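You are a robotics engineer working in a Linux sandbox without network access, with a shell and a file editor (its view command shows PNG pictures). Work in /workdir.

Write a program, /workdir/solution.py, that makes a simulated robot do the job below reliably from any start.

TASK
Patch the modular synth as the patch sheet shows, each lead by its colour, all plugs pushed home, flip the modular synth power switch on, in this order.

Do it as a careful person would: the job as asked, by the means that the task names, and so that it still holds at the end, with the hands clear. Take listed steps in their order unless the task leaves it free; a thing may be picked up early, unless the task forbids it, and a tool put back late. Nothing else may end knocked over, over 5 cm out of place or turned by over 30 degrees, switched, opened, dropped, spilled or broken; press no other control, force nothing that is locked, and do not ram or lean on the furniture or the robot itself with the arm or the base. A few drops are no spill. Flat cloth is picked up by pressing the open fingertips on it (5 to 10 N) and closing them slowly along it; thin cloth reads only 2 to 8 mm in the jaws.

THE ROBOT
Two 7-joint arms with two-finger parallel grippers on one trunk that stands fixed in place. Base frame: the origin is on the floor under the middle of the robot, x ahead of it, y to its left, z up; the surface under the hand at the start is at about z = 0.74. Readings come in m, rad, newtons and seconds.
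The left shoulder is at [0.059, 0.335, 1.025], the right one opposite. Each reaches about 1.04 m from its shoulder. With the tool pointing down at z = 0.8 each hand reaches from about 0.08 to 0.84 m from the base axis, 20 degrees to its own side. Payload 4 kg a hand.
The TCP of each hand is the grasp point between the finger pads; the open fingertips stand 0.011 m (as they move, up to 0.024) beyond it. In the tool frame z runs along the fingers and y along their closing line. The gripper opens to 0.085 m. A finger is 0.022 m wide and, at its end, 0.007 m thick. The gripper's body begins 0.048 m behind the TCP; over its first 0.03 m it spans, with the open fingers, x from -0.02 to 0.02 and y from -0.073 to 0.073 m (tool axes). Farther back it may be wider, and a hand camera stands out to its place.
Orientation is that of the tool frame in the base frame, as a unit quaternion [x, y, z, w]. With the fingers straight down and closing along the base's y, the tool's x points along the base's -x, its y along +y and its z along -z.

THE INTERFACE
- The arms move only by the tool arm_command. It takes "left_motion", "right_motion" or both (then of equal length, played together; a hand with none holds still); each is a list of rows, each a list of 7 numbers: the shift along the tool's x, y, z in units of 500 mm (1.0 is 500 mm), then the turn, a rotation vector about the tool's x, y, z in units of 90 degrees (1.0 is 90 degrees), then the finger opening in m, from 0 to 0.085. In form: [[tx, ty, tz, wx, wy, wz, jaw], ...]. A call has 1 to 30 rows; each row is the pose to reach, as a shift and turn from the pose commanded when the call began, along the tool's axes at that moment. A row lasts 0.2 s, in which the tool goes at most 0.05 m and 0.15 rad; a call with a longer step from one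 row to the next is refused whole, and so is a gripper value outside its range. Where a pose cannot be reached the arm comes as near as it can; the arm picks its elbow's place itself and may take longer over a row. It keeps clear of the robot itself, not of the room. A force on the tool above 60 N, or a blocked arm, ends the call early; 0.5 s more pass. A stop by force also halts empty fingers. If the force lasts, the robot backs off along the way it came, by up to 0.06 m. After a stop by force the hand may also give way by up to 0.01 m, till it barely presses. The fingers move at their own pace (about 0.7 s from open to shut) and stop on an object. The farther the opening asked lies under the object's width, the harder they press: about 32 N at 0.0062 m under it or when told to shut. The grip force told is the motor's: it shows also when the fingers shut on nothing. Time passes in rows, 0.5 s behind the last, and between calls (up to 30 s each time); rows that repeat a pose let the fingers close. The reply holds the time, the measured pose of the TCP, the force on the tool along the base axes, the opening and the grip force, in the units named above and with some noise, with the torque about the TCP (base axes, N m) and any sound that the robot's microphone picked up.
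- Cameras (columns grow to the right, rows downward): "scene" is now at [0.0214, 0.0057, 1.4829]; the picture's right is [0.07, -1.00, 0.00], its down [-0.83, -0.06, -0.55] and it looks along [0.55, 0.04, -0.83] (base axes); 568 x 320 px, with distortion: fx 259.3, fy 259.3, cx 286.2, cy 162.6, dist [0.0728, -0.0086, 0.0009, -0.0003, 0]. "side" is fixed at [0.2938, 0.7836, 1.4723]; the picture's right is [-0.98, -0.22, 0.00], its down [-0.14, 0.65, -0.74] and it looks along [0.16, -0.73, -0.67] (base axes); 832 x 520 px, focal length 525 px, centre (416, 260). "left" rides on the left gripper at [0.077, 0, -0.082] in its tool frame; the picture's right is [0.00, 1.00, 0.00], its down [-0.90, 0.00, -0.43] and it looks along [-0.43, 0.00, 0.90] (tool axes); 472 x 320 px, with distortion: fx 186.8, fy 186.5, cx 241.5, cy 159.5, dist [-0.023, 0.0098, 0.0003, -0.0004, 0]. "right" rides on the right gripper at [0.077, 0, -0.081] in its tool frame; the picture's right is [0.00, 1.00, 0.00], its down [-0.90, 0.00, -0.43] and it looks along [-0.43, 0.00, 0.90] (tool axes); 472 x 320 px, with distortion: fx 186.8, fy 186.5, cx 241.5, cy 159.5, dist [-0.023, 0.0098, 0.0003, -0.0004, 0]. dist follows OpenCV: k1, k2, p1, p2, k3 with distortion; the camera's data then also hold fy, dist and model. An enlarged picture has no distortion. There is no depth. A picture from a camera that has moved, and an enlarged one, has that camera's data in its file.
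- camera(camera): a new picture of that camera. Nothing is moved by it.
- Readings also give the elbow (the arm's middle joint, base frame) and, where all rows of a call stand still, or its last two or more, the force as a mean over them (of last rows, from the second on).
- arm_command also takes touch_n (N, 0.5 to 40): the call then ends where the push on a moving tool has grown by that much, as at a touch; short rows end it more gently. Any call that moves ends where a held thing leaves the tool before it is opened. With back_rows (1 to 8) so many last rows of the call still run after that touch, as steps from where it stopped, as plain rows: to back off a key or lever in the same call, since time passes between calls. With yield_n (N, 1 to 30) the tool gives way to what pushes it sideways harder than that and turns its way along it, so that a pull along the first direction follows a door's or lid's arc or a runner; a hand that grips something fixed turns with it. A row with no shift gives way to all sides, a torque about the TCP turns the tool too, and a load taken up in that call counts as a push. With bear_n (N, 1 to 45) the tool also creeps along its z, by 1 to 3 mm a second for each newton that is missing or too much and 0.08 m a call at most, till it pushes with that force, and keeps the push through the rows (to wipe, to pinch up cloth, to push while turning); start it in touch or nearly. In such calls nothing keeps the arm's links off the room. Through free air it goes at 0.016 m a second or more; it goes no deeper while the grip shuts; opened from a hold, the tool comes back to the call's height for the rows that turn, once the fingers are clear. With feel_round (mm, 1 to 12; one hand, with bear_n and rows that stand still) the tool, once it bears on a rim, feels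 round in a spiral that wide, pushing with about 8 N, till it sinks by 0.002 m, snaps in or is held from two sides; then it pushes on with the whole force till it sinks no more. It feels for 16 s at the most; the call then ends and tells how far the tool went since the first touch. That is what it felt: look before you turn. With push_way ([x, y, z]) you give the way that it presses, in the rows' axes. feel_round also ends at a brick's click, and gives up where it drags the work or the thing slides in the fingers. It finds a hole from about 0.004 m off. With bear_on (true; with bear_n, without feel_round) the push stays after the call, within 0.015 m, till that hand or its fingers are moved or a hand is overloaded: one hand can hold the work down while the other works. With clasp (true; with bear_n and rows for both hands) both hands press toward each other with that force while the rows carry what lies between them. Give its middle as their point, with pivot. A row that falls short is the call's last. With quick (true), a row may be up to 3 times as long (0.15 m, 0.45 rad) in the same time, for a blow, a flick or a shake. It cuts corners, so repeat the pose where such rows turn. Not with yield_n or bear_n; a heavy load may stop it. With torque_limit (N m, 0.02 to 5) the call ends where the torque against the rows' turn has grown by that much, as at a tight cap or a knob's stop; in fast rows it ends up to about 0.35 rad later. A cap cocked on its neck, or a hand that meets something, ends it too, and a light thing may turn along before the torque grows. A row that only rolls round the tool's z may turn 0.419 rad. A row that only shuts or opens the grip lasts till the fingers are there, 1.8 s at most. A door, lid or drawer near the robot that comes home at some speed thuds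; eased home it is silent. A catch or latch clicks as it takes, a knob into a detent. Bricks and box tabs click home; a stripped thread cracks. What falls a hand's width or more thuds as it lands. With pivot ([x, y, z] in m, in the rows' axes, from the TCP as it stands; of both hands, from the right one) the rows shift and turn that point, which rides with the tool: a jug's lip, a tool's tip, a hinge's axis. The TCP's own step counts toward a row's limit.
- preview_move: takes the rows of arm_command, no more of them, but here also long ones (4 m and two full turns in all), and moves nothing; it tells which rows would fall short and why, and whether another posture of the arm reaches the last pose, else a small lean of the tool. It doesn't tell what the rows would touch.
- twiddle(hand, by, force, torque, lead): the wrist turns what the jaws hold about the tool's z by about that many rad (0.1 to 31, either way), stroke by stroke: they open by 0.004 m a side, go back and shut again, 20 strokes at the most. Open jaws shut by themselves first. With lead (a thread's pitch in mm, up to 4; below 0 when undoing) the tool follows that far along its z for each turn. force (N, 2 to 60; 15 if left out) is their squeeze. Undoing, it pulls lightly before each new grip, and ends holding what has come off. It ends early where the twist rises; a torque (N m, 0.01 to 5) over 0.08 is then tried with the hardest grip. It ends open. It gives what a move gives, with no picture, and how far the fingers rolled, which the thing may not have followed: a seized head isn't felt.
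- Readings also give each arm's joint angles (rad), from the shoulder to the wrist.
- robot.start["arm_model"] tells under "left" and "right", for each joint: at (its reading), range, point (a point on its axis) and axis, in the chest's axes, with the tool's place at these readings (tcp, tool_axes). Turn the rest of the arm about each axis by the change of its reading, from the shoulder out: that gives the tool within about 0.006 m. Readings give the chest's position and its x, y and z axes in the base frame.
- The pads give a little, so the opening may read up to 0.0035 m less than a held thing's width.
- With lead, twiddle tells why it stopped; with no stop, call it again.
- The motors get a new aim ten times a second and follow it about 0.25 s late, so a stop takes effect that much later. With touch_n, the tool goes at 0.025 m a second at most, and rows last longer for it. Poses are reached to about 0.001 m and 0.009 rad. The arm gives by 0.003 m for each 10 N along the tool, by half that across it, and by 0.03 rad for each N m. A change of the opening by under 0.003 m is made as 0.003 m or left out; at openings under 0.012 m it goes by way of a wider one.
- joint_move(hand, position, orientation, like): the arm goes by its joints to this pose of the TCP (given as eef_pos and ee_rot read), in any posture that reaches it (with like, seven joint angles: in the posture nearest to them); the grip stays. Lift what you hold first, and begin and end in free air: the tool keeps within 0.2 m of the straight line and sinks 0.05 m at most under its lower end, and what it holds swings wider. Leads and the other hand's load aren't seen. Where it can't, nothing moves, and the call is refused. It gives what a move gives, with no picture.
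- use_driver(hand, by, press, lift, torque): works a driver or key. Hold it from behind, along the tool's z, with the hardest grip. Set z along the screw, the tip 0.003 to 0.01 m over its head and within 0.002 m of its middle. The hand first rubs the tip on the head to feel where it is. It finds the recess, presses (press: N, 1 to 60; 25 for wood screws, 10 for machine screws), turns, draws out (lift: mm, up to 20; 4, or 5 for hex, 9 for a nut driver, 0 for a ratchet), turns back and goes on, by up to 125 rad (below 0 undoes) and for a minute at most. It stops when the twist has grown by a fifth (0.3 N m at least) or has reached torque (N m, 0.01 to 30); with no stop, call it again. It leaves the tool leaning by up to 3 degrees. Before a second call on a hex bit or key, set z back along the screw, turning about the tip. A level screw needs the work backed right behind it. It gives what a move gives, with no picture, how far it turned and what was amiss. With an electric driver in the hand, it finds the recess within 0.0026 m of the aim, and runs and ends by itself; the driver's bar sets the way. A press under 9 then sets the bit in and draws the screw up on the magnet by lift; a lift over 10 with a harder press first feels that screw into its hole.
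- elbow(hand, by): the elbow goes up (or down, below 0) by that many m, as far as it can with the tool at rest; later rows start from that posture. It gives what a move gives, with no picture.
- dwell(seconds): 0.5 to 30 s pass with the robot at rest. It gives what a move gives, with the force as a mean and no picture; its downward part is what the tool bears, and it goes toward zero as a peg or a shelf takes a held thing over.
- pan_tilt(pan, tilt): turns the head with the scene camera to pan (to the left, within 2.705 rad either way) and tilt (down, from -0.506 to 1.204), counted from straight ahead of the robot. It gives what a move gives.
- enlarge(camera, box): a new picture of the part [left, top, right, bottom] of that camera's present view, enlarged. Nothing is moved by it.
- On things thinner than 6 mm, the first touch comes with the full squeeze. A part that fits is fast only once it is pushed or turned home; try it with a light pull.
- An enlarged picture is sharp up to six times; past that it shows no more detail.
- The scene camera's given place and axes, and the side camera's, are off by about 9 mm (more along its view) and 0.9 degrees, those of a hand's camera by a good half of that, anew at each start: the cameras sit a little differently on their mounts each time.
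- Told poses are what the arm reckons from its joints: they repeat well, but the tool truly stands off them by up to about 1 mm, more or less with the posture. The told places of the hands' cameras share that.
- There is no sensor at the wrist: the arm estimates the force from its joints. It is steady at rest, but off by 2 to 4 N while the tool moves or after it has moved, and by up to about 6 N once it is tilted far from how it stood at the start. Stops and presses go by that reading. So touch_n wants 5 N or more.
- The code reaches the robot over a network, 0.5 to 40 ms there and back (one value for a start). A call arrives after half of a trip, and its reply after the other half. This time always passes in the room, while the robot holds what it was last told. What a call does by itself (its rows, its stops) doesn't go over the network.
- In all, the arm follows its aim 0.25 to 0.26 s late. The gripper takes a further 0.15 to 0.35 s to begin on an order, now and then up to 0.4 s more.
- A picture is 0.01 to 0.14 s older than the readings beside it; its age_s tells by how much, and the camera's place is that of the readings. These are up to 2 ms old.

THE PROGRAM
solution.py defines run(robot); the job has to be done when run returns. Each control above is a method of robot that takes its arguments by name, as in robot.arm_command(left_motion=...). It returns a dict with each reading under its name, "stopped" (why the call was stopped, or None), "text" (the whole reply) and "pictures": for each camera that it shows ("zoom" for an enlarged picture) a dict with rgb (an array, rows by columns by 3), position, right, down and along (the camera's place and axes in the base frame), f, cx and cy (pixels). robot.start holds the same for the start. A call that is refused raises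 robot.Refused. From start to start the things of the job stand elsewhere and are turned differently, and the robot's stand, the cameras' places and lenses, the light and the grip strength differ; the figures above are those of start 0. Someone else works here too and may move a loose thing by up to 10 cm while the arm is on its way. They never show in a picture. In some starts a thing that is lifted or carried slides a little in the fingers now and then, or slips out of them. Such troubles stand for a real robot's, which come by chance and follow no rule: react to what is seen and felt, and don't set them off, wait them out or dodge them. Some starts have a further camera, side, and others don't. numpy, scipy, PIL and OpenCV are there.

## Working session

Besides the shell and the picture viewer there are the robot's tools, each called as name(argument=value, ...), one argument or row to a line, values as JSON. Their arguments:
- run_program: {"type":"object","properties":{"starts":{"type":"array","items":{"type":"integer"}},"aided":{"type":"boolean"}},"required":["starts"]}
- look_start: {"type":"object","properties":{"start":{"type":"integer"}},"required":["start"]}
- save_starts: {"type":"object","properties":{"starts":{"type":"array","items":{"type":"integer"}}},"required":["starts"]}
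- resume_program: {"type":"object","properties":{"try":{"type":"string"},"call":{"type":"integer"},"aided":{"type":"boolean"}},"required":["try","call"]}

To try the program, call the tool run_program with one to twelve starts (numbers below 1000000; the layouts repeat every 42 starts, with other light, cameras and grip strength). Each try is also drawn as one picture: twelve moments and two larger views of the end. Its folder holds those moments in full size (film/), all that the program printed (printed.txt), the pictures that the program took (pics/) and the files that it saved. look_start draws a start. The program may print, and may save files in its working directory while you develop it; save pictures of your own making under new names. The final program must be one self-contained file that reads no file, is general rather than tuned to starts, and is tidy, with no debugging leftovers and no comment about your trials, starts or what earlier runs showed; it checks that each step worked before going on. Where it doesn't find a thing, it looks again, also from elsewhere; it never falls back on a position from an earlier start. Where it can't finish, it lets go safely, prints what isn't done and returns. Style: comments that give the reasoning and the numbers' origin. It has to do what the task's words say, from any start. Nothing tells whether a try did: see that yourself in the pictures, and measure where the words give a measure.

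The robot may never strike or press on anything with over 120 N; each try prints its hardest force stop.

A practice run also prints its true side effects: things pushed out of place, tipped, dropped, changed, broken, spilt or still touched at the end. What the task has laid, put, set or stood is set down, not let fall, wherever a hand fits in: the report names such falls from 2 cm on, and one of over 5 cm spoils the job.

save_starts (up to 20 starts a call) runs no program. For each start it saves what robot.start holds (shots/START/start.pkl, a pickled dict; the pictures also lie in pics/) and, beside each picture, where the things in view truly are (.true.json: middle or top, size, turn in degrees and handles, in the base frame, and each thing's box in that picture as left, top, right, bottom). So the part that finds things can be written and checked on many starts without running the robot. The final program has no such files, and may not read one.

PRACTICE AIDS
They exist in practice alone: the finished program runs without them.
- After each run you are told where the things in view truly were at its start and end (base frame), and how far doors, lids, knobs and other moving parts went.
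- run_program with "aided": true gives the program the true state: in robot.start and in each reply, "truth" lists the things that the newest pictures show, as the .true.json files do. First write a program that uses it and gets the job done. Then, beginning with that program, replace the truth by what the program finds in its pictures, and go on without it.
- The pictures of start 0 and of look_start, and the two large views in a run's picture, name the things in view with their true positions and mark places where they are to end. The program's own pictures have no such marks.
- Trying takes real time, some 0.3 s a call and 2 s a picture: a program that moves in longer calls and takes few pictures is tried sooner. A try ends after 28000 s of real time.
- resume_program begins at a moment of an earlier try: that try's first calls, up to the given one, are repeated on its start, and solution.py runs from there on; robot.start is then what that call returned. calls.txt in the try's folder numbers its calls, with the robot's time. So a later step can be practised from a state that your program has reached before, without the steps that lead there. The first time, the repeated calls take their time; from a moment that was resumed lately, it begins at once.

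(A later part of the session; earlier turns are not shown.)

```bash
cd /workdir; cat src/80_lead.py
```

```text
# ---------------------------------------------------------------- one lead

HOVER = PIN + 0.016     # height of a plug's foot over the jack before it is lined up; its grip may be 12 mm out
HANG = 0.4              # of the held plug over the panel, so that the other one dangles above the plugged leads
PICK_GRIPS = ((40, False), (65, False), (90, False), (90, True), (65, True))    # degrees to the plug, flipped
Hold = namedtuple("Hold", "hand plug grip ahead skew jaw")


class Lead:
    """Brings one lead into its two jacks. One hand lifts it by a plug, the other catches the plug that then
    dangles, and each plugs its end in: a plug let go over the panel would land where no hand can take it."""

    def __init__(self, job, colour, jacks):
        self.job, self.eyes, self.room, self.colour = job, job.eyes, job.room, colour
        self.jacks = dict(zip(job.hands.values(), sorted(jacks)))   # the left hand serves the left jack
        self.sight = Sight(job, colour)
        self.mounts = self.eyes.mounts

    def heading(self, hand, degrees):
        """A level direction, so many degrees from straight onto the panel, coming from the hand's own side."""
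        return level(self.room.panel.yaw - hand.side * np.radians(degrees))

    def jack(self, hand):
        return self.room.panel.jack(self.jacks[hand])

    def close_on(self, hand, grip, least=0.0095):
        """The body is 11 mm across its flats and 12 mm across its corners; more means another lead's cable too."""
        hand.grip(0)
        log("gap", hand.gap, hand.read("finger_force"))
        if not least < hand.gap < 0.0135:
            raise Trouble("the fingers missed the plug")
        hand.held = grip

    # -- taking it up

    def hang_poses(self, hand, grip, degrees, start, farthest=0.6):
        """Up from start till the lead hangs free, then across to over its jacks, as far as the arms reach at that
        height. The tool leans 30 degrees, so the cable leaves the plug towards the other hand and hangs there."""
        ahead, lean = self.heading(hand, degrees), np.arccos(grip.axis[2]) - np.radians(30)
        over = np.mean([self.jack(each) for each in self.jacks], 0) - 0.06 * ahead
        poses = []
        for (x, y, _), limit in ((start, farthest), (over, 0.53)):
            foot = np.array([np.clip(x, 0.36, limit), np.clip(y, -0.45, 0.45), self.room.panel.origin[2] + HANG])
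            plug = Plug(foot, -np.cos(lean) * UP - np.sin(lean) * ahead)
            poses.append(pose_for(plug, grip, np.cos(lean) * ahead - np.sin(lean) * UP))
        return poses

    def hangs(self, hand, grip, start, and_insert):
        """Options (cost, poses) to hold the lead up; with and_insert they go on to the jack."""
        onward = self.insertions(hand, grip)[:2] if and_insert else [(0, [])]
        return [(cost + abs(degrees - 55) / 30 + 8 * (0.67 - farthest), self.hang_poses(hand, grip, degrees, start, farthest) + poses)
                for degrees in (55, 75, 35, 15) for farthest in (0.67, 0.6, 0.53) if farthest == 0.67 or farthest < start[0]
                for cost, poses, *_ in onward]

    def holds(self, hand, plug, awkward, grips=PICK_GRIPS, bare=0.008):
        """Options (cost, poses, Hold) to get the fingers round a loose plug. Next to the case only the steeper grips fit.
        Awkward holds stand askew, which reaches further, or come at a raised plug from the side."""
        raised = plug.at(-BODY / 2)[2] > self.room.table + 0.009
        down = frame(plug.axis, -UP)[:, 0]
        ways = [(0, down, 0)]
        if awkward:
            ways += [(2 + 5 * abs(skew), down, skew) for skew in (-0.55, -0.3, 0.3, 0.55)]
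            ways += [(abs(roll), turns(plug.axis, roll) @ down, 0) for roll in np.radians(np.r_[-150:0:30, 30:181:30]) if raised]
            ways += [(6, turns(plug.axis, roll) @ down, 0) for roll in (-0.3, 0.3) if not raised]
        options = []
        for (degrees, flipped), (cost, ahead, skew) in itertools.product(grips, ways):
            grip, jaw = grip_of(np.radians(degrees), PLUG_RADIUS - 0.001, flipped, bare), JAW_NARROW + 0.022 * abs(skew)
            pose = pose_for(plug, grip, ahead, skew)
            room = hand_room(self.room, [shifted(pose, 0.005 * raised * UP)], jaw)[0]       # fingertips may touch the panel
            come = [shifted(pose, -0.09 * ahead), shifted(pose, 0.005 * raised * UP)]
            if room > 0.002 and pose.R[2, 2] < -0.3 and hand.plan(come, alone_from=0):
                cost += flipped + 100 * max(0, 0.012 - room) + 4 * max(0, -hand.side * plug.foot[1])
                options.append((cost, come, Hold(hand, plug, grip, ahead, skew, jaw)))
        return options

    def pick_options(self, hand, plug, crowding, awkward):
        """The grip that also inserts is best; the others come at the price of a second catch."""
        return [(cost + 25 * crowding + more + 5 * (not and_insert), come + [shifted(come[1], 0.06 * UP)] + onward, hold)
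                for cost, come, hold in self.holds(hand, plug, awkward)
                for and_insert in {bool(self.insertions(hand, hold.grip)), False}
                for more, onward in self.hangs(hand, hold.grip, plug.foot, and_insert)]

    def choose_pick(self):
        """(first posture, Hold). Awkward ways are looked into only where the plain ones come dear or have failed."""
        found = self.sight.find_loose()
        for awkward in (self.job.troubles > 1, True):
            plans = [hand.best_plan([option for crowding, plug in found for option in self.pick_options(hand, plug, crowding, awkward)],
                                    alone_from=0) for hand in self.jacks]
            cost, postures, option = min(filter(None, plans), key=lambda plan: plan[0], default=(np.inf, None, None))
            if awkward or cost < 15:
                break
        if not option:
            raise Trouble("no hand can get at the lead")
        log("pick", option[2].hand.name, cost, *option[2][1:])
        return postures[0], option[2]

    def take(self, posture, hold, least=0.0095):
        """From the posture over the plug, down onto it by the hand's own camera, till the fingertips touch."""
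        hand, plug, grip, ahead, skew, jaw = hold
        hand.grip(jaw)
        hand.fly(posture)
        for height in (0.03, 0.012):
            plug = self.sight.look_again(hand, plug)
            pose = pose_for(plug, grip, ahead, skew)
            hand.slide(shifted(pose, -height * ahead))
        for touch in (5, 8):        # the force reading of a moving arm may feign the lighter touch
            hand.slide(shifted(pose, 0.005 * ahead), touch_n=touch)
            if (pose.p - hand.pose.p) @ ahead < 0.001:
                break
        log("touch", hand.pose.p - pose.p, bool(self.job.reading["stopped"]), hand.force)
        hand.nudge(-0.0015 * ahead)     # closing, the fingertips move forward by about 1 mm
        self.close_on(hand, grip, least)

    def pick(self):
        posture, hold = self.choose_pick()
        self.job.park(hold.hand.other)
        if self.colour in Snag(self.job).colours:
            self.job.troubles += 2
            self.job.free_leads()
            raise Trouble("the lead was caught under the sheet's stand")
        self.take(posture, hold)
        hold.hand.nudge(0.06 * UP, step=0.015)

    def hang(self, hand):
        start = hand.held.to_room(hand.pose).foot
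        rise = [shifted(hand.pose, 0.1 * UP)] if abs(self.room.panel.local(start)[1]) < 0.1 and start[2] < self.room.table + 0.15 else []
        for and_insert in (True, False):
            planned = hand.best_plan([(cost, rise + poses) for cost, poses in self.hangs(hand, hand.held, start, and_insert)],
                                     2, from_here=True, alone_from=len(rise) + 3)
            if planned:
                return hand.trace(planned[1][:steps_through([hand.pose] + planned[2][1])[1][len(rise) + 2] + 1])
        raise Trouble("the lead cannot be held up")

    def catch(self, hand):
        holder = hand.other
        self.job.call("dwell", seconds=3.5)     # the swing dies in about 5 s
        self.sight.check_grip(holder)
        near = holder.held.to_room(holder.pose).at(-BODY) + 0.055 * unit(holder.pose.R[:, 2] * [1, 1, 0]) - 0.26 * UP
        plug = self.sight.dangling(["scene", holder.name, hand.name], near, (0.09, 0.09, 0.06), 0.004)
        if not plug:
            raise Trouble("the dangling plug is not to be seen")
        log("dangles", plug.at(-BODY / 2) - near)
        # If the holder's own grip is no good for the jack, this hand will have to hold the lead up in its turn.
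        onward = self.insertions(hand, FREE_GRIP)[:4] if self.can_insert(holder) else self.hangs(hand, FREE_GRIP, plug.foot, True)
        options = []
        for degrees, (cost, poses, *_) in itertools.product((75, 55, 95, 30), onward + [(10, [])]):
            ahead = self.heading(hand, degrees)
            pose = pose_for(plug, FREE_GRIP, ahead)
            options.append((cost + abs(degrees - 75) / 30, [shifted(pose, -0.07 * pose.R[:, 2]), pose, *poses], ahead))
        planned = hand.best_plan(options, alone_from=2)
        if not planned:
            raise Trouble("the dangling plug cannot be reached")
        ahead = planned[2][2]
        log("catch", hand.name, planned[0], ahead)
        self.room.dangling = plug.at(PIN)
        try:
            hand.fly(planned[1][0])
        finally:
            self.room.dangling = None
        hand.grip(0.036)
        pose = pose_for(self.sight.settled(["scene", hand.name], plug), FREE_GRIP, ahead)
        hand.slide(shifted(pose, -0.04 * pose.R[:, 2]))
        hand.slide(pose, step=0.015)
        self.close_on(hand, FREE_GRIP)

    def let_dangle(self, hand):
        """The hands trade heights, and this one lets its plug go where it will hang, to catch it anew."""
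        holder = hand.other
        start = holder.held.to_room(holder.pose).foot
        for and_insert in (True, False):
            for _, poses in self.job.ranked(self.hangs(holder, holder.held, start, and_insert))[:8]:
                if not holder.plan(poses, from_here=True, alone_from=0):
                    continue
                rise = holder.plan(poses[:2], from_here=True, alone_from=0)[1]
                for aside, drop in ((0.1, 0.17), (0.14, 0.13), (0.16, 0.08)):
                    low = poses[1].p - aside * self.heading(hand, 90) + 0.03 * self.heading(hand, 0) - drop * UP
                    step_back = shifted(hand.pose, -0.06 * self.heading(hand, 90))
                    sink = hand.plan([step_back, Pose(low, hand.pose.R)], from_here=True, alone_from=0)
                    if sink and self.move_in_turns((holder, hand), (rise, sink[1])):
                        log("let dangle", hand.name, aside)
                        return self.let_go(hand, 0.05)
        raise Trouble("the hands cannot trade heights")

    def move_in_turns(self, hands, courses):
        turns = in_turns(hands, courses)
        for hand, postures in turns or []:
            hand.trace(postures)
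        return bool(turns)

    def let_go(self, hand, jaw=JAW_NARROW):
        hand.held = None
        hand.grip(jaw)
        hand.nudge(-0.07 * hand.aim.R[:, 2], step=0.02)

    # -- bringing it to the jacks

    def stances(self, hand, grip, height):
        """(cost, pose, heading) with a plug so held at that height over the hand's jack, the clearest first."""
        jack, stances = self.jacks[hand], []
        others = [self.room.panel.jack(other) for other in self.room.plugged if other != jack]
        for degrees in range(-30, 121, 15):
            ahead = self.heading(hand, degrees)
            pose = pose_for(Plug(self.jack(hand) + height * UP, -UP), grip, ahead)
            if hand_room(self.room, [pose], 2 * PLUG_RADIUS, jack)[0] < 0.002 or not len(hand.chain.postures(pose)):
                continue
            # A plugged lead stands up from its plug for some 90 mm before it bends over.
            middles, radii = hand_outline(pose.p[None], pose.R[None], JAW_NARROW)
            cables = [(post_distance(middles, other, 0.11, 0.003) - radii).min() for other in others]
            stances.append((abs(degrees - 60) / 45 + sum(60 * max(0, 0.025 - room) for room in cables), pose, ahead))
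        return sorted(stances, key=lambda stance: stance[0])

    def insertions(self, hand, grip):
        """Options (cost, poses, heading) to bring the held plug down over its jack, and in till it stands by itself."""
        if not 15 < np.degrees(np.arctan2(grip.axis[0], grip.axis[2])) < 55:
            return []
        return [(cost, [shifted(pose, 0.14 * UP - 0.02 * ahead), shifted(pose, (HOVER - 0.006) * UP), pose], ahead)
                for cost, pose, ahead in self.stances(hand, grip, 0.006)]

    def can_insert(self, hand):
        """Not if the plug has slid so far that the pads have only its pin or cable."""
        return hand.gap > 0.009 and bool(hand.best_plan(self.insertions(hand, hand.held), 1, from_here=True, alone_from=0))

    def watch_posts(self, hand, worker_ahead):
        """Options (cost, poses) for the hand to look across the other's work, low, from in front of the case."""
        panel = self.room.panel
        jack = self.jack(hand.other)
        target, u = jack + 0.02 * UP, panel.local(jack)[0]
        options = []
        for aside, v, w, degrees in itertools.product((0.1, 0.13, 0.16), (-0.105, -0.135), (0.09, 0.125), (90, 70)):
            ahead = self.heading(hand, degrees)
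            pose = Pose(panel.place([u - hand.side * aside, v, w]), attitude(np.arctan2(ahead[1], ahead[0]), GRIP_ANGLE))
            lens = self.eyes.lens(hand.name, pose)
            sight, lines = unit((target - lens.p) * [1, 1, 0]), np.linspace(lens.p, target + [[-0.02], [0], [0.02]] * UP, 40, axis=1)[:, 8:]
            behind_plugs = sum(post_distance(lines[1], panel.jack(other), 0.06, 0.007).min() < 0.004 for other in self.room.plugged)
            middles, radii = hand_outline(pose.p[None], pose.R[None], JAW_NARROW)
            behind_fingers = (apart(lines, np.zeros(32), middles[0], radii) < 0.005).sum()
            # Two lines of sight tell most at right angles; a little more to the plug's front, the worker's fingers hide less.
            cost = 3 * behind_plugs + 1.5 * behind_fingers + 4 * (sight @ worker_ahead + 0.35) ** 2 + 10 * norm(target - lens.p) + 10 * w
            if len(hand.chain.postures(pose)):
                options.append((cost, [shifted(pose, (0.19 - w) * UP), pose]))
        return options

    def bring_both(self):
        """One plug to over its jack, the other hand to where it can watch. Gives the first hand."""
        for hand in sorted(self.jacks, key=lambda hand: self.jacks[hand][1]):
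            for cost, poses, ahead in self.job.ranked(self.insertions(hand, hand.held))[:5]:
                if not hand.plan(poses, from_here=True, alone_from=0):
                    continue
                course = hand.plan(poses[:2], from_here=True, alone_from=0)[1]
                for _, post in self.job.ranked(self.watch_posts(hand.other, ahead))[:12]:
                    watch = hand.other.plan(post, from_here=True, alone_from=0)
                    if watch and self.move_in_turns((hand, hand.other), (course, watch[1])):
                        log("bring", hand.name, cost, ahead, self.room.panel.local(post[-1].p))
                        return hand
        raise Trouble("the hands cannot bring the lead to its jacks")

    def bring_second(self, hand):
        _, _, (_, poses, ahead) = hand.best_plan(self.insertions(hand, hand.held), from_here=True, alone_from=0)
        course = hand.plan(poses[:2], from_here=True, alone_from=0)[1]
        watcher, outlines = hand.other, arm_outline(hand.chain, course, hand.gap)

        def makes_way(post):
            middles, radii = hand_outline(post.p[None], post.R[None], JAW_NARROW)
            return apart(*outlines, middles[0], radii).min() > 0.012

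        posts = [(cost, post[1:]) for cost, post in self.watch_posts(watcher, ahead) if makes_way(post[1])]
        watch = watcher.best_plan(posts, from_here=True)
        log("second", hand.name, ahead, watch and self.room.panel.local(watch[2][1][-1].p))
        if watch:
            watcher.trace(watch[1])
        if not watch or hand.room_round(course).min() < 0:
            self.job.withdraw(watcher)
            self.job.park(watcher)
        hand.trace(course)

    # -- plugging it in

    def measure(self, hand):
        """Whether the hands' cameras show the held plug plainly, and that plug counted from its jack."""
        plain = self.sight.in_hand(hand, self.job.hands, self.mounts)
        plug = hand.held.to_room(hand.pose)
        return plain, Plug(plug.foot - self.jack(hand), plug.axis)

    def line_up(self, hand):
        """The pin upright and 5 mm over the jack. A jack takes a pin that is 1.8 mm off, and a last correction
        of under 3 mm comes true to well within that. If other views of the plug have not helped, feel has to do."""
        for turn in range(4):
            plain, plug = self.measure(hand)
            log("align", plain, plug.at(PIN) * 1e3, plug.axis)
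            if not (plain or turn or self.job.troubles > 2):
                raise Trouble("the held plug is not plain to see")
            if not hand.correct(pose_for(Plug(self.jack(hand) + (PIN + 0.005) * UP, -UP), hand.held, hand.pose.R[:, 2])):
                hand.nudge(0.015 * UP)
                raise Trouble("the hand is hindered over the jack")
            if norm(plug.at(PIN)[:2]) + BODY * norm(plug.axis[:2]) < 0.003:
                return

    def entered(self, hand):
        """The height of the plug's foot if its pin is 3 mm or more down the hole, not on the nut or tipped over; else None."""
        plug = self.measure(hand)[1]
        log("height", plug.foot * 1e3, plug.axis)
        return plug.foot[2] if plug.foot[2] < PIN - 0.003 and norm(plug.foot[:2]) < 0.004 and norm(plug.axis[:2]) < 0.14 else None

    def insert(self, hand):
        """The jack's spring is heard to snap behind the pin's tip when the plug is home."""
        jack, snaps = self.jacks[hand], self.job.heard["snap"]
        self.mounts = self.job.survey.register()
        self.line_up(hand)
        hand.nudge(-0.011 * UP, touch_n=7)      # the first 6 mm of the jack take about 3 N
        height = self.entered(hand)
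        if height is None:
            hand.slide(hand.aim, rest=4, bear_n=12, feel_round=5, push_way=(-UP @ hand.aim.R).tolist())
            log("felt", self.job.reading["stopped"])
            height = self.entered(hand)
        home = self.job.heard["snap"] > snaps
        if height is None and not home:
            hand.nudge(0.02 * UP)
            raise Trouble("the pin does not find the jack")
        self.room.plugged[jack] = self.colour
        # From about 21 N the plug slides in the pads, and the hand sinks further than it: keep that off the panel.
        spare = hand_room(self.room, [hand.pose], hand.gap, jack)[0] - 0.001
        if home or hand.drive(-UP, min(height + 0.004, spare), 26, "snap"):
            self.job.home.add(jack)
        self.let_go(hand)

    def reach_for(self, hand, grip, height):
        """The open fingers round the plug that stands in the hand's jack."""
        options = []
        for cost, pose, _ in self.stances(hand, grip, height):
            back = shifted(pose, -0.07 * pose.R[:, 2])
            options.append((cost + 2 * norm(turn_of(hand.pose.R.T @ pose.R)), [shifted(back, 0.11 * UP), back, pose]))
        planned = hand.best_plan([(cost, poses[1:]) for cost, poses in options if norm(poses[1].p - hand.pose.p) < 0.08],
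                                 1, from_here=True, skip=self.jacks[hand])
        hand.grip(JAW_NARROW)
        if planned:
            hand.slide(planned[2][1][0])
        else:
            self.job.withdraw(hand)
            planned = hand.best_plan(options, skip=self.jacks[hand])
            if not planned:
                raise Trouble("the plug in the jack cannot be reached")
            hand.fly(planned[1][0])
            hand.trace(planned[1][:steps_through(planned[2][1])[1][1] + 1])
        hand.slide(planned[2][1][-1], step=0.015)

    def height(self, hand):
        """Of the plug that stands in the hand's jack; None if it is not there."""
        views = self.eyes.zooms(Plug(self.jack(hand), -UP).surroundings(0.04))
        for view in views:
            view.remount(self.mounts[view.camera])
        heights = self.sight.standing(views, self.jacks[hand])
        return np.median(heights) if heights else None

    def press_home(self, hand):
        """Where friction alone would not carry the push, the pads bear on the plug's shoulder. No plug takes over 45 N."""
        jack = self.jacks[hand]
        if hand.held is not None:
            self.let_go(hand)
        height = self.height(hand)
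        if height is None:
            del self.room.plugged[jack]
            return
        self.reach_for(hand, SHOULDER_GRIP, max(height, 0) + 0.002)     # a measured height may be 2 mm short
        hand.grip(0)
        log("shoulder", hand.gap)
        snapped = hand.gap > EMPTY and hand.drive(-UP, max(height, 0) + 0.009, 48, "snap")
        self.let_go(hand)
        if not snapped:
            height = self.height(hand)
            if height is None or height > 0.002:
                raise Trouble("the plug does not go home")
        self.job.home.add(jack)

    def unplug(self, hand):
        """The other plug is lost or badly held: begin anew from this one, whose place is known."""
        jack = self.jacks[hand]
        self.reach_for(hand, FREE_GRIP, 0)
        self.close_on(hand, FREE_GRIP)
        if not hand.drive(UP, 0.012, 40, "pop"):
            self.let_go(hand)
            raise Trouble("the plug does not come out")
        self.job.pulled += 1
        self.job.home.remove(jack)
        del self.room.plugged[jack]
        hand.nudge(0.03 * UP, step=0.01)

    def lay_down(self):
        """Giving up: a lead that is in the air is laid along the front of the synth, not let fall."""
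        holding = sorted((hand for hand in self.jacks if hand.held is not None), key=lambda hand: hand.pose.p[2])
        for hand in holding:
            if hand is holding[-1] and not any(jack in self.room.plugged for jack in self.jacks.values()):
                self.job.park(hand.other)
                options = []
                for aside, degrees in itertools.product((0.25, 0.15, 0.32), (90, 60, 120, -90)):
                    foot = self.room.panel.place([0.05 - hand.side * aside, -0.14, 0.012 - PANEL_HEIGHT])
                    pose = pose_for(Plug(foot, -self.heading(hand, degrees)), hand.held, -UP)
                    options.append((len(options), [shifted(pose, 0.25 * UP), pose]))
                planned = hand.best_plan(options, 1, from_here=True)
                if planned:
                    hand.trace(planned[1])
            self.let_go(hand)
            self.job.withdraw(hand)

    # -- the whole

    def step(self):
        holding = [hand for hand in self.jacks if hand.held is not None]
        to_go = [hand for hand, jack in self.jacks.items() if jack not in self.room.plugged]
        proud = [hand for hand, jack in self.jacks.items() if hand not in to_go and jack not in self.job.home]
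        if proud:
            self.press_home(proud[0])
        elif len(to_go) == 1:
            hand = to_go[0]
            if hand.held is None or not self.can_insert(hand):
                return self.unplug(hand.other)
            self.bring_second(hand)
            checkpoint(self.job, "insert2")  #DEV
            self.insert(hand)
        elif not holding:
            self.pick()
        elif len(holding) == 1:
            self.hang(holding[0])
            checkpoint(self.job, "hung")  #DEV
            self.catch(holding[0].other)
        else:
            for hand in holding:
                self.sight.check_grip(hand)
                if not self.can_insert(hand):
                    return self.let_dangle(hand)
            self.job.survey.follow_synth()
            first = self.bring_both()
            checkpoint(self.job, "insert1")  #DEV
            self.insert(first)

    def patch(self):
        """Each step goes by what the hands hold and what is plugged, so after a trouble it just goes on from there."""
        self.job.troubles = 0
        for _ in range(40):     # a lead takes four steps if all goes well
            if self.job.home.issuperset(self.jacks.values()) or self.job.troubles > TRIES:
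                break
            checkpoint(self.job, self.colour)  #DEV
            if not self.job.attempt(self.step):
                self.job.troubles += 1
                self.job.attempt(self.job.collect_hands)
        self.job.attempt(self.lay_down)
        for hand in self.jacks:
            if hand.held is not None:
                self.job.attempt(self.let_go, hand)
            self.job.attempt(self.job.withdraw, hand)
```

```bash
cd /workdir; cat runs/052_start199/log.txt | grep -v push | cut -c1-200 | head -90; cat lk.py pk.py
```

```text
[73s c36 f0] calibrated [0.413  0.0116 0.8005] -0.0616 0.8487 1.0 {'left': array([ 4.8751,  1.2366,  8.8745, 14.1508,  0.7268, 19.0586]), 'right': array([ -1.8025,  -3.3528,   5.2779, -11.6889,  -8.85
[77s c42 f0] sheet [-0.0009 -0.0007 -0.001 ] -0.0009
[77s c43 f0] snag {'yellow': 0.0, 'green': 0.0, 'blue': 0.0, 'red': 0.0, 'purple': 0.2, 'orange': 0.0, 'pink': 0.37}
[77s c44 f0] snag {'yellow': 0.0, 'green': 0.0, 'blue': 0.0, 'red': 0.0, 'purple': 0.0, 'orange': 0.0, 'pink': 0.0}
[77s c44 f0] ===== green
[77s c45 f0] synth ['scene'] [-0.0563  0.0446 -0.003 ] 0.0001 1.0
[77s c47 f0] sheet [ 0.0014  0.0077 -0.0006] -0.002
[77s c53 f0] loose [(0.83, 0.0, array([0.2237, 0.3682, 0.7441])), (0.87, 0.0, array([0.2196, 0.0058, 0.7441]))]
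[77s c53 f0] pick right 4.8724 Plug(foot=array([0.2196, 0.0058, 0.7441]), axis=array([-0.0153, -0.9999, -0.0003])) Plug(foot=array([0.0068, 0.    , 0.0385]), axis=array([0.6428, 0.    , 0.766 ])) [ 0.
[77s c54 f0] snag {'yellow': 0.0, 'green': 0.0, 'blue': 0.0, 'red': 0.0, 'purple': 0.21, 'orange': 0.0, 'pink': 0.36}
[77s c55 f0] snag {'yellow': 0.0, 'green': 0.0, 'blue': 0.0, 'red': 0.0, 'purple': 0.0, 'orange': 0.0, 'pink': 0.0}
[92s c60 f0] lying [(0.965122102855662, array([ 0.0003, -0.0026, -0.    ]), array([-0.0095, -1.    , -0.001 ]), [38])]
[93s c62 f0] lying [(0.9579329511129654, array([-0.0005, -0.0005, -0.    ]), array([-0.0101, -0.9999, -0.0017]), [38])]
[96s c64 f0] touch [0.     0.0001 0.0001] True [-1.6 -0.5  1.3]
[98s c66 f0] gap 0.0111 33.8
[112s c74 f0] in_hand right 0.6186 [ 6.254   1.2882 40.2457] 41.3141 -0.006 [36, 7] 0.0111
[112s c77 f1] in_air 0.7075 [0.4132 0.0291 0.9632] [ 0.0055  0.014  -0.9999] [36, 38, 38]
[112s c77 f2] dangles [-0.0117  0.016   0.0093]
[112s c77 f2] catch left 1.1695 [ 0.199 -0.98   0.   ]
[118s c81 f2] in_air 0.7578 [0.4142 0.0284 0.9634] [-0.0156 -0.0213 -0.9997] [25, 33]
[121s c84 f3] in_air 0.7573 [0.4143 0.0285 0.9632] [-0.0133 -0.0188 -0.9997] [23, 36]
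[126s c87 f4] gap 0.0118 33.4
[126s c89 f4] in_hand left 0.6298 [ 9.5411 -0.5362 35.8655] 40.0205 0.0116 [30, 10] 0.0118
[126s c91 f5] in_hand right 0.6311 [ 6.3195  1.2768 40.3998] 43.3626 -0.0036 [38, 4] 0.0111
[126s c92 f6] synth ['scene'] [-0.0047  0.0002 -0.0025] 0.0 1.0
[140s c99 f6] bring left 0.0 [ 0.4459 -0.8951  0.    ] [ 0.042 -0.105  0.09 ]
[140s c101 f6] synth ['left', 'right'] [ 0.9929 -0.522   0.0527] 0.0039 0.8094
[140s c101 f6] registered left [-0.033  -0.992   0.2812 -3.6642 -1.957  -3.6823] 0.8343
[140s c101 f6] registered right [-0.8118  0.1639 -0.3186  2.8558 -0.5918 -4.4873] 0.9172
[140s c103 f6] in_hand left 0.7756 [ 8.5386 -0.6359 36.7932] 40.5795 0.0141 [33, 27] 0.0118
[140s c103 f7] align True [-0.3594 -0.0875 15.2937] [-0.0028  0.0132 -0.9999]
[143s c107 f7] in_hand left 0.7618 [ 9.6223 -0.5014 36.9523] 41.8193 0.01 [38, 26] 0.0118
[143s c107 f8] height [ 0.0066 -0.1103  8.8092] [-0.0128  0.0101 -0.9999]
[151s c112 f8] HEARD : snap
[155s c115 f8] second right [0.0576 0.9983 0.    ] [-0.042 -0.105  0.09 ]
[164s c121 f8] synth ['left', 'right'] [-1.8224  0.7751  0.3137] -0.0052 0.7039
[164s c121 f8] registered left [-1.0585 -0.9322 -0.418  -2.1273 -2.8373 -1.1118] 0.875
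[164s c121 f8] registered right [ 0.5153  0.4504 -0.3652  2.9696 -1.9929 -2.1356] 0.8191
[164s c123 f8] in_hand right 0.8004 [ 7.2296  1.3694 37.7469] 40.0404 -0.0039 [27, 37] 0.0111
[164s c123 f9] align True [ 1.5129 -2.1195 17.1415] [ 0.0032  0.059  -0.9983]
[166s c126 f9] in_hand right 0.8072 [ 7.0568  1.6336 38.2292] 39.8907 0.001 [28, 37] 0.0111
[166s c126 f10] align True [0.2023 0.0865 4.9874] [-0.0074  0.0025 -1.    ]
[168s c130 f10] in_hand right 0.793 [ 7.423  1.343 37.64 ] 41.0579 -0.0023 [29, 35] 0.0111
[168s c130 f11] height [ 0.2839 -0.4796  9.2226] [ 0.0101 -0.0166 -0.9998]
[178s c136 f11] HEARD : snap
[186s c142 f11] ===== blue
[192s c145 f11] synth ['scene'] [ 0.6585 -0.235  -0.0241] 0.0014 0.9896
[192s c147 f11] sheet [-0.0256  0.0092  0.249 ] 0.0136
[192s c153 f11] loose [(0.9, 0.0, array([ 0.2248, -0.0925,  0.7445])), (0.84, 0.0, array([ 0.2427, -0.4552,  0.7445]))]
[192s c153 f11] pick left 6.7616 Plug(foot=array([ 0.2248, -0.0925,  0.7445]), axis=array([-0.0487,  0.9988,  0.0002])) Plug(foot=array([0.019 , 0.    , 0.0199]), axis=array([1., 0., 0.])) [-0.      0
[192s c154 f11] snag {'yellow': 0.0, 'green': 0.0, 'blue': 0.0, 'red': 0.0, 'purple': 0.18, 'orange': 0.0, 'pink': 0.38}
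[192s c155 f11] snag {'yellow': 0.0, 'green': 0.0, 'blue': 0.0, 'red': 0.0, 'purple': 0.0, 'orange': 0.0, 'pink': 0.0}
[205s c161 f11] lying [(0.9876871150713106, array([ 0.0018, -0.0018, -0.    ]), array([-0.0571,  0.9984, -0.0004]), [37])]
[206s c163 f11] lying [(0.8848014728718443, array([-0.0006, -0.0015,  0.    ]), array([-0.0616,  0.9981, -0.0006]), [38])]
[208s c165 f11] touch [0.0001 0.0005 0.0003] True [ 2.1 -2.8  0.6]
[211s c167 f11] gap 0.0111 33.5
[222s c175 f11] in_hand left 0.5982 [24.3515 -0.0085 22.5901] 89.0593 0.0323 [21, 17] 0.0111
[222s c178 f12] in_air 0.7009 [0.4075 0.0263 0.923 ] [-0.0533  0.1226 -0.991 ] [32, 37, 37]
[222s c178 f13] dangles [-0.0088 -0.0011 -0.0132]
[222s c178 f13] catch right 3.7473 [0.3176 0.9482 0.    ]
[232s c182 f13] in_air 0.8246 [0.4065 0.025  0.9232] [-0.0605  0.0982 -0.9933] [28, 38]
[234s c185 f14] in_air 0.8294 [0.4065 0.0249 0.9226] [-0.0608  0.0993 -0.9932] [29, 31]
[238s c188 f15] STOPPED stopped in row 3 (right hand): the held thing left the tool; the commanded pose is now the measured one
[238s c188 f15] gap 0.0115 34.0
[238s c190 f15] in_hand left 0.6123 [24.5872 -0.2964 22.7064] 88.9516 0.0322 [20, 17] 0.0111
[241s c191 f16] HEARD : pop
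[242s c192 f16] HEARD : pop
[250s c198 f16] let dangle left 0.1
[258s c204 f16] in_hand right 0.4712 [ 9.662   1.9662 39.0257] 37.4387 0.0098 [21, 9] 0.0115
[258s c207 f17] in_air 0.71 [0.4143 0.0463 0.9815] [-0.144   0.0686 -0.9872] [37, 12, 38]
[258s c207 f18] dangles [0.0082 0.0021 0.0287]
[258s c207 f18] catch left 3.5151 [ 0.199 -0.98   0.   ]
[265s c211 f18] in_air 0.8133 [0.4115 0.0461 0.9804] [-0.1352  0.0771 -0.9878] [30, 38]
[267s c214 f19] in_air 0.8166 [0.4114 0.0462 0.9804] [-0.1375  0.0799 -0.9873] [30, 38]
[272s c217 f20] gap 0.0115 33.5
[272s c219 f20] in_hand left 0.6152 [10.363  -0.52   36.5768] 39.9371 -0.0026 [38, 7] 0.0115
[272s c221 f21] in_hand right 0.4936 [ 9.0938  1.6039 40.112 ] 42.5838 0.0023 [22, 10] 0.0111
[272s c222 f22] synth ['scene'] [-1.5507 10.1318 -0.027 ] 0.0158 1.0
[286s c228 f22] bring right 1.3333 [ 0.999  -0.0456  0.    ] [-0.13  -0.105  0.09 ]
[286s c230 f22] synth ['left', 'right'] [1.1485 0.7518 0.2247] 0.0041 0.6465
[286s c230 f22] registered left [ 0.4719 -0.8061 -0.7453 -1.7913 -1.4271 -3.2646] 0.7554
[286s c230 f22] registered right [ 0.1158 -0.0671  0.0683  0.4286 -0.1382 -2.9494] 0.7823
[286s c232 f22] in_hand right 0.5854 [ 9.9112  1.4129 35.7043] 39.9183 -0.0021 [13, 31] 0.0107
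[286s c232 f23] align True [-4.0417 -0.777  17.7971] [ 0.044 -0.007 -0.999]
[288s c235 f23] in_hand right 0.5757 [10.1029  1.0986 35.8875] 41.0764 -0.0016 [13, 29] 0.0107
[288s c235 f24] align True [-0.5788 -0.4077  5.3052] [-0.0145  0.0051 -0.9999]
[291s c239 f24] in_hand right 0.5397 [10.0965  1.3979 35.9218] 40.7417 0.0025 [10, 26] 0.0107
[291s c239 f25] height [-0.0814 -0.483   9.1427] [ 0.0021 -0.0005 -1.    ]
[298s c243 f25] HEARD : snap
[301s c246 f25] second left [-0.0416 -0.9991  0.    ] None
from dev import *
# lk.py RUN [cols] [last n]: all pictures a (resumed) run took
F=[f for f in pics(sys.argv[1]) if '000_' not in f]; cols=int(sys.argv[2]) if len(sys.argv)>2 else 4
if len(sys.argv)>3: F=F[-int(sys.argv[3]):]
W=1680//cols
tile([cv2.resize(cv2.imread(f),(W,W*5//8),interpolation=cv2.INTER_AREA) for f in F],cols,'v/a.png'); print(len(F))
from dev import *
# pk.py RUN cols n1 n2 ...: montage of the numbered pictures
F=[glob.glob(f'/workdir/runs/{sys.argv[1]}/pics/{int(n):03d}_*.png')[0] for n in sys.argv[3:]]; cols=int(sys.argv[2]); W=1680//cols
tile([cv2.resize(cv2.imread(f),(W,W*5//8),interpolation=cv2.INTER_AREA) for f in F],cols,'v/a.png')
```

```bash
cd /workdir; cat src/78_sight.py src/85_snag.py; cat src/70_eyes.py
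```

```text
# ---------------------------------------------------------------- seeing one lead

class Sight:
    """Finds the plugs of one colour: lying, dangling, in the fingers and in a jack."""

    def __init__(self, job, colour):
        self.job, self.eyes, self.room, self.colour = job, job.eyes, job.room, colour

    def lying(self, view, near, half, axes, count=1):
        """Finds at the height of near and with the slope of the axes, which is what lets one camera do."""
        def on_its_level(plug):
            return [(plug.at(-BODY / 2)[2] - near[2]) / 0.0003, (plug.axis[2] - axes[0, 2]) / 0.02]

        return find_plugs([view], self.colour, lattice(near, (*half, 0), 0.0025), axes, on_its_level, count, strict=True)

    def in_space(self, views, near, half, step, axes, **how):
        """Finds anywhere in a box on which two of the views agree."""
        found = find_plugs(views, self.colour, lattice(near, half, step), axes, **how) if len(views) > 1 else []
        for find in found:  #DEV
            log("in_air", find.score, find.plug.foot, find.plug.axis, find.agree)  #DEV
            shot(views, find.plug)  #DEV
        return [find for find in found if find.score > 0.36 and sorted(find.agree)[-2] >= 14]

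    def crowding(self, view, plug):
        """The share of the table beside the plug, where the fingers come down, that other leads take up."""
        beside = np.r_[-20:-7:2, 8:21:2][:, None] * 0.001 * np.cross(plug.axis, UP)
        spots = plug.at(np.linspace(-BODY, 0, 12)[:, None, None]) + beside
        return sum(view.sample(spots, view.masks[colour]).mean() for colour in COLOURS if colour != self.colour)

    def on_table(self, camera, places):
        """Plugs flat on the table round these places (u, v), as (score, crowding, plug). A clear view gives
        a plug over 0.6; cables, wooden blocks and the sheet's drawing come to 0.5."""
        found = []
        for u, v in places:
            near = self.room.panel.place([u, v, PLUG_RADIUS - PANEL_HEIGHT])
            view = self.eyes.zoom(camera, lattice(near, (0.12, 0.2, 0), 0.04))
            found += [(score, self.crowding(view, plug), plug) for score, plug, agree in self.lying(view, near, (0.17, 0.24), flat_axes(), 3)
                      if score > 0.57 and agree[0] >= 20 and not self.eyes.behind_arm(view, plug.foot)]     # the gripper has bluish glints
        return found

    def over_synth(self):
        """Plugs that have come down on the synth or on other leads, from the head and both parked hands."""
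        found = []
        for u in (-0.17, 0.05, 0.27):
            near, half = self.room.panel.place([u, 0.02, 0.025]), (0.19, 0.125, 0.085)
            views = self.eyes.zooms(lattice(near, (0.15, 0.1, 0.05), 0.05))
            found += [(score, 0, plug) for score, plug, _ in self.in_space(views, near, half, 0.004, axes_round(UP, 180), count=3, strict=True)
                      if score > 0.5]
        return found

    def find_loose(self):
        """The lead's plugs as (crowding, plug). After a trouble it may lie anywhere, so it is sought more widely."""
        for hand in self.job.hands.values():
            self.job.park(hand)
        self.job.survey.follow_synth()
        self.job.survey.follow_sheet()
        found = self.on_table("scene", itertools.product((-0.28, 0.05, 0.38), (-0.13, 0.15)))
        if self.job.troubles or not found:
            # The head takes a raised plug for one further off on the table.
            head = self.eyes.lens("scene")
            raised = [item for item in self.over_synth() if item[2].at(-BODY / 2)[2] > self.room.table + 0.009]
            found = raised + [item for item in found if all(norm(head.project(item[2].foot) - head.project(plug.foot)) > 6
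                                                            for _, _, plug in raised)]
        for hand in self.job.hands.values():
            if not found:
                u = 0.05 - 0.3 * hand.side
                target = self.room.panel.place([u, 0.02, -PANEL_HEIGHT])
                hand.fly_to([self.eyes.facing(hand, target, attitude(0, np.radians(tilt)), 0.45) for tilt in (-10, 5, -25)])
                found = self.on_table(hand.name, [(u, -0.13), (u, 0.15)])
        plugs = []
        for _, crowding, plug in sorted(found, key=lambda item: -item[0]):
            if all(norm(plug.at(-BODY / 2) - other.at(-BODY / 2)) > 0.05 for _, other in plugs):
                plugs.append((crowding, plug))
        log("loose", [(round(float(s), 2), round(float(c), 2), p.foot) for s, c, p in found])
        if not plugs:
            raise Trouble("the lead is not to be seen")
        return plugs[:2]

    def look_again(self, hand, plug):
        """The lying plug, as the hand's own camera sees it."""
        axes = turns(UP, np.radians(np.arange(-15, 16, 5))) @ plug.axis
        found = self.lying(self.eyes.zoom(hand.name, plug.surroundings(0.05)), plug.at(-BODY / 2), (0.025, 0.025), axes)
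        log("lying", [(float(s), p.foot - plug.foot, p.axis, a) for s, p, a in found])
        if not found or found[0].score < 0.45:
            raise Trouble("the plug is not where it was")
        return found[0].plug

    def dangling(self, cameras, near, half, step):
        """The hanging plug, if it is in that box. The cable's curl may hold it level."""
        box = lattice(near, np.add(half, 0.03), 0.01)
        views = [self.eyes.zoom(camera, box) for camera in cameras if self.eyes.lens(camera).shows(near, 10)]
        found = self.in_space(views, near, half, step, axes_round(-UP, 110))
        return found[0].plug if found else None

    def settled(self, cameras, plug):
        """The dangling plug, once two looks find it in the same place."""
        near, plug = plug.at(-BODY / 2), None
        for _ in range(6):
            before, plug = plug, self.dangling(cameras, near, (0.03,) * 3, 0.003)
            if plug and before and norm(plug.foot - before.foot) < 0.0025:
                return plug
            self.job.call("dwell", seconds=0.6 if plug and not before else 2.0)
        raise Trouble("the dangling plug is not to be seen at rest")

    def in_hand(self, hand, cameras, mounts):
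        """Measure the held plug, which lies in the plane between the pads, but may have slid or turned in it.
        Tells whether it was plain to see."""
        hand.check_hold()
        pose, was = hand.pose, hand.held
        around = was.to_room(pose).surroundings(0.03)
        views = [self.eyes.zoom(camera, around) for camera in cameras if self.eyes.lens(camera).shows(around.mean(0), 10)]
        for view in views:
            view.remount(mounts[view.camera])
            aside = (view.p - pose.p) @ pose.R[:, 1]
            if abs(aside) > 0.015:      # the nearer finger hides part of it; 2 mm are added for the arm's error
                finger = itertools.product((-0.013, 0.013), np.sign(aside) * np.array([PLUG_RADIUS, 0.013]), (-0.04, 0.027))
                view.hide(pose.p + np.array(list(finger)) @ pose.R.T)

        def between_pads(plug):
            # What the views cannot tell (one camera alone sees no depth) stays as it was.
            grip = plug.to_tool(pose)
            return [grip.at(-BODY / 2)[1] / 0.0015, grip.axis[1] / 0.02, *(grip.foot - was.foot) / 0.005, *(grip.axis - was.axis) / 0.15]

        middles = lattice(np.array([0, 0, 0.022]), (0.02, 0.002, 0.02), (0.002, 0.001, 0.002))
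        axes = flat_axes(5)[:, [0, 2, 1]]
        found = find_plugs(views, self.colour, pose.p + middles @ pose.R.T, axes[axes @ was.axis > 0.4] @ pose.R.T,
                           between_pads, like=was.to_room(pose))
        for score, plug, agree in found:  #DEV
            grip = plug.to_tool(pose)  #DEV
            log("in_hand", hand.name, score, grip.foot * 1e3, np.degrees(np.arctan2(grip.axis[0], grip.axis[2])), grip.axis[1], agree, hand.gap)  #DEV
            shot(views, plug)  #DEV
        plain = bool(found) and found[0].score > 0.37 and max(found[0].agree) >= 16
        if plain:
            hand.held = found[0].plug.to_tool(pose)
        return plain

    def check_grip(self, hand):
        return self.in_hand(hand, (hand.name, "scene"), self.eyes.mounts)

    def standing(self, views, jack):
        """How high this lead's plug stands in the jack, as each view has it that shows it plainly."""
        mouth = self.room.panel.jack(jack)
        middles = lattice(mouth + (BODY / 2 + 0.005) * UP, (0.001, 0.001, 0.007), 0.001)

        def upright(plug):
            return [*(plug.foot - mouth)[:2] / 0.0007, *plug.axis[:2] / 0.02]

        found = [find for view in views for find in find_plugs([view], self.colour, middles, -UP[None], upright, like=Plug(mouth, -UP))]
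        log("standing", jack, [(round(float(s), 2), a[0], round(float(p.foot[2] - mouth[2]) * 1e3, 1)) for s, p, a in found])
        return [plug.foot[2] - mouth[2] for score, plug, agree in found if score > 0.45 and agree[0] >= 20]
# ---------------------------------------------------------------- a lead under the sheet's stand

class Snag:
    """The sheet's stand may be set down on a lead, which is then pinched between its board and its base plate with
    10 to 20 N of friction. The stand slides at 2 N and would be tipped over by lifting the lead, so one hand stops
    the board's edge while the other draws the lead along the seam and out at the corner."""

    def __init__(self, job):
        self.job, self.room = job, job.room
        self.hand = self.crossing = self.lead = None    # the hand is the one on the side where the lead comes out
        self.colours = self.find()

    def seam(self, hand):
        """The stand's corner on this hand's side, at a cable's height; the way out along the seam; the way to the front."""
        foot, axes = self.room.sheet
        out = -hand.side * axes[0]
        return foot + SHEET[0] / 2 * out - 0.003 * UP, out, unit(axes[2] * [1, 1, 0])

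    def find(self):
        """The colours that go in under the board's front and come out behind its corner. A thin cable's blurred
        edges pass for the neighbouring colour too; its plug will settle that."""
        for hand in self.job.hands.values():
            corner, out, front = self.seam(hand)
            behind = corner + np.linspace(0.012, 0.022, 6)[:, None, None] * out - np.arange(0.004, 0.07, 0.001)[:, None] * front
            before = corner + np.linspace(0.002, 0.007, 6)[:, None, None] * front - np.arange(0, 0.2, 0.001)[:, None] * out
            view = self.job.eyes.zoom("scene", np.concatenate([behind, before], 1).reshape(-1, 3))
            log("snag", {c: round(float(min(view.sample(spots, view.masks[c]).max(1).mean() for spots in (behind, before))), 2) for c in self.job.patch})
            colours = [colour for colour in self.job.patch
                       if all(view.sample(spots, view.masks[colour]).max(1).mean() > 0.6 for spots in (behind, before))]
            if colours:
                inside = np.max([view.sample(before, view.masks[colour]) for colour in colours], (0, 1))
                self.hand, self.crossing = hand, before[0, (inside > 0.8 * inside.max()).argmax()]
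                log("crossing", colours, norm(self.crossing - corner))
                return colours
        return []

    def outer_plug(self):
        """The plug behind the line of the seam; near the board it may show only to the hand's own camera."""
        hand, (corner, out, front) = self.hand, self.seam(self.hand)
        near = corner + 0.08 * out
        for camera in ("scene", hand.name):
            if camera != "scene":
                hand.fly_to([self.job.eyes.facing(hand, near, attitude(-hand.side * np.radians(turn), np.radians(tilt)), 0.3)
                             for turn in (20, 0, 40) for tilt in (45, 60, 30)])
            found = [(score, plug, colour) for colour in self.colours
                     for score, _, plug in Sight(self.job, colour).on_table(camera, [self.room.panel.local(near)[:2]])
                     if (plug.foot - corner) @ out > 0 > (plug.foot - corner) @ front]
            if found:
                return max(found, key=lambda item: item[0])[1:]
        raise Trouble("the plug of the lead under the stand is not to be seen")

    def stops(self, hand, stopper):
        """Options (cost, poses) for the stopper's shut fingers beside the edge on this hand's side, reaching 16 mm past it.
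        Low down is best: there they stand near the line of the pull and the stand does not swing round."""
        corner, out, front = self.seam(hand)
        options = []
        for up, turn, tilt in itertools.product((0.036, 0.06), (30, 15), (45, 55, 35, 65)):
            axes = attitude(np.arctan2(front[1], front[0]) + hand.side * np.radians(turn), -np.radians(tilt))
            pose = Pose(corner + up * self.room.sheet[1][1] + 0.018 * out - (fingertip(0) - 0.016) * axes[:, 2], axes)
            poses = [shifted(pose, 0.03 * UP - 0.09 * axes[:, 2]), shifted(pose, -0.05 * axes[:, 2]), pose]
            planned = stopper.plan(poses, alone_from=0, skip="sheet")
            if planned:
                options.append((60 * up + 0.3 * planned[0], poses))
        return options

    def pulls(self, hold, way, travel, stops):
        """Options (cost, poses, the stopper's poses) to swing the held plug into the way of the pull and draw it on."""
        hand, plug, grip = hold[:3]
        start = self.crossing + (norm(plug.at(-BODY) - self.crossing) - 0.005) * way + 0.014 * UP
        options = []
        for pitch, roll in itertools.product((0, 0.25, 0.5), (0, 0.3, 0.6)):
            axis = np.cos(pitch) * way - np.sin(pitch) * UP
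            pose = pose_for(Plug(start + BODY * axis + 0.03 * pitch * UP, axis), grip, -np.cos(roll) * UP - np.sin(roll) * self.seam(hand)[2])
            middles, radii = hand_outline(pose.p[None], pose.R[None], 2 * PLUG_RADIUS)
            for cost, poses in stops:
                room = apart(*hand_outline(poses[-1].p[None], poses[-1].R[None], 0), middles[0], radii)[0]
                if room > 0.012:
                    options.append((cost + 4 * pitch + 2 * roll + 200 * max(0, 0.025 - room), [pose, shifted(pose, travel * way)], poses))
        return sorted(options, key=lambda option: option[0])[:2 * len(stops)]

    def draw(self, hand, plug, edge, way, travel):
        """The hand takes the plug and pulls it along the way, while the other one stops the edge on that side."""
        stopper = hand.other
        stops = self.stops(edge, stopper)
        options = [(cost + more, come + [shifted(come[1], 0.012 * UP)] + poses, hold, stop)
                   for cost, come, hold in self.lead.holds(hand, plug, True, PICK_GRIPS + ((115, False), (115, True)))
                   for more, poses, stop in self.pulls(hold, way, travel, stops)]
        planned = hand.best_plan(options, alone_from=0)
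        if not planned:
            raise Trouble("the lead under the stand cannot be reached")
        _, postures, (_, poses, hold, stop) = planned
        log("draw", planned[0], *hold[2:], poses[3].p, poses[3].R[:, 2], stop[2].p, stop[2].R[:, 2])
        self.lead.take(postures[0], hold)
        hand.nudge(0.012 * UP)
        hand.slide(poses[3], step=0.01)
        planned = stopper.plan(stop, alone_from=1, skip="sheet")
        if not planned:
            raise Trouble("the stand cannot be held")
        stopper.fly(planned[1][0])
        stopper.grip(0)
        for pose in stop[1:]:
            stopper.slide(pose, step=0.015)
        checkpoint(self.job, "held")  #DEV
        unloaded, pulls = hand.force, []
        while len(pulls) * 0.012 < travel:
            hand.nudge(0.012 * way, step=0.004, rest=2)
            pulls.append((unloaded - hand.force) @ way)
            log("pull", len(pulls), pulls[-1], hand.gap, stopper.force, (stopper.pose.p - stop[2].p) * 1e3)
            if pulls[-1] > 24 or len(pulls) > 4 and max(pulls[-4:]) < 4:
                break
        hand.nudge(-0.002 * max(pulls[-1], 0) * way)
        for pose in stop[1::-1]:
            stopper.slide(pose)
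        self.job.withdraw(stopper)
        stopper.grip(JAW_NARROW)
        self.job.park(stopper)

    def set_down(self, hand, foot):
        plug = hand.held.to_room(hand.pose)
        axis = unit(plug.axis * [1, 1, 0])
        options = []
        for roll in (0, 0.3, -0.3):
            pose = pose_for(Plug(np.r_[foot[:2], self.room.table + PLUG_RADIUS + 0.002], axis), hand.held, turns(axis, roll) @ -UP)
            options.append((abs(roll), [shifted(pose, 0.015 * UP), pose]))
        planned = hand.best_plan(options, 1, from_here=True)
        if planned:
            for pose in planned[2][1]:
                hand.slide(pose, step=0.015)
        self.lead.let_go(hand)
        self.job.withdraw(hand)
        self.job.park(hand)

    def free(self):
        hand = self.hand
        corner, out, front = self.seam(hand)
        outer, colour = self.outer_plug()
        self.lead = Lead(self.job, colour, self.job.patch[colour])
        log("outer", colour, outer)
        travel = CABLE + BODY - norm(outer.at(-BODY) - self.crossing)
        self.draw(hand, outer, hand, unit(out - 0.04 * front), travel)
        reach = min((hand.held.to_room(hand.pose).foot - corner) @ out, max((outer.foot - corner) @ out, 0.14))
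        self.job.eyes.zoom("scene", lattice(corner, (0.1, 0.2, 0.02), 0.02))  #DEV
        self.set_down(hand, corner + reach * out + 0.02 * front)
        self.job.eyes.zoom("scene", lattice(corner, (0.1, 0.2, 0.02), 0.02))  #DEV
# ---------------------------------------------------------------- looking

class Eyes:
    """The three cameras that every start has, with what has been learnt of their errors."""

    def __init__(self, job):
        self.job = job
        self.mounts = {name: np.zeros(6) for name in ("scene", "left", "right")}
        self.whites = {name: (200, 200, 200) for name in self.mounts}
        self.lenses = {name: View(job.robot.start["pictures"][name], name, np.zeros(6)) for name in self.mounts}
        self.on_tool = {name: Pose((self.lenses[name].p - hand.pose.p) @ hand.pose.R, hand.pose.R.T @ self.lenses[name].R)
                        for name, hand in job.hands.items()}

    def view(self, picture, camera):
        return View(picture, camera, self.mounts[camera], self.whites[camera])

    def look(self, camera):
        self.lenses[camera] = self.view(self.job.call("camera", camera=camera)["pictures"][camera], camera)
        return self.lenses[camera]

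    def lens(self, camera, pose=None):
        """The camera's geometry (no new picture) with its hand at the pose, or as it stands."""
        lens = copy.copy(self.lenses[camera])
        if camera in self.on_tool:
            pose, seat = pose or self.job.hands[camera].pose, self.on_tool[camera]
            lens.told = Pose(pose.p + pose.R @ seat.p, pose.R @ seat.R)
        lens.remount(self.mounts[camera])
        return lens

    def zoom(self, camera, points):
        """An enlarged picture that takes in the points, at most six times, as no more detail comes beyond that."""
        lens = self.lens(camera)
        pixels = np.clip(lens.project(points), 0, lens.size)
        half = np.clip((np.ptp(pixels, axis=0) / 2 / lens.size).max(), 1 / 12, 0.5) * lens.size
        middle = np.clip((pixels.max(0) + pixels.min(0)) / 2, half, lens.size - half)
        box = np.round(np.r_[middle - half, middle + half]).astype(int).tolist()
        return self.view(self.job.call("enlarge", camera=camera, box=box)["pictures"]["zoom"], camera)

    def zooms(self, points):
        """Enlarged pictures from all cameras that look at the middle of the points."""
        return [self.zoom(camera, points) for camera in self.mounts if self.lens(camera).shows(points.mean(0), 10)]

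    def behind_arm(self, view, point):
        sight = np.linspace(view.p, point, 40)[None]
        return any(apart(sight, np.zeros(40), *hand.outline())[0] < 0 for hand in self.job.hands.values())

    def facing(self, hand, target, axes, distance):
        """The tool's pose, with these axes, from which its camera looks straight at the target."""
        seat = self.on_tool[hand.name]
        return Pose(target - axes @ (seat.p + distance * seat.R[:, 2]), axes)

    def turn_head(self, target):
        towards = target - self.lenses["scene"].p
        self.job.call("pan_tilt", pan=float(np.arctan2(towards[1], towards[0])),
                      tilt=float(np.arctan2(-towards[2], norm(towards[:2]))))
        return self.look("scene")

    def learn_whites(self, views, panel):
        points = panel.place([[(c * PITCH + u, v, 0) for u in (-0.022, 0.022) for v in np.linspace(-0.07, 0.07, 15)]
                              for c in (-2, 0, 2)])
        for camera in {view.camera for view in views}:
            colours = [view.sample(points)[view.shows(points, 2)] for view in views if view.camera == camera]
            self.whites[camera] = np.median(np.concatenate(colours), 0)
```

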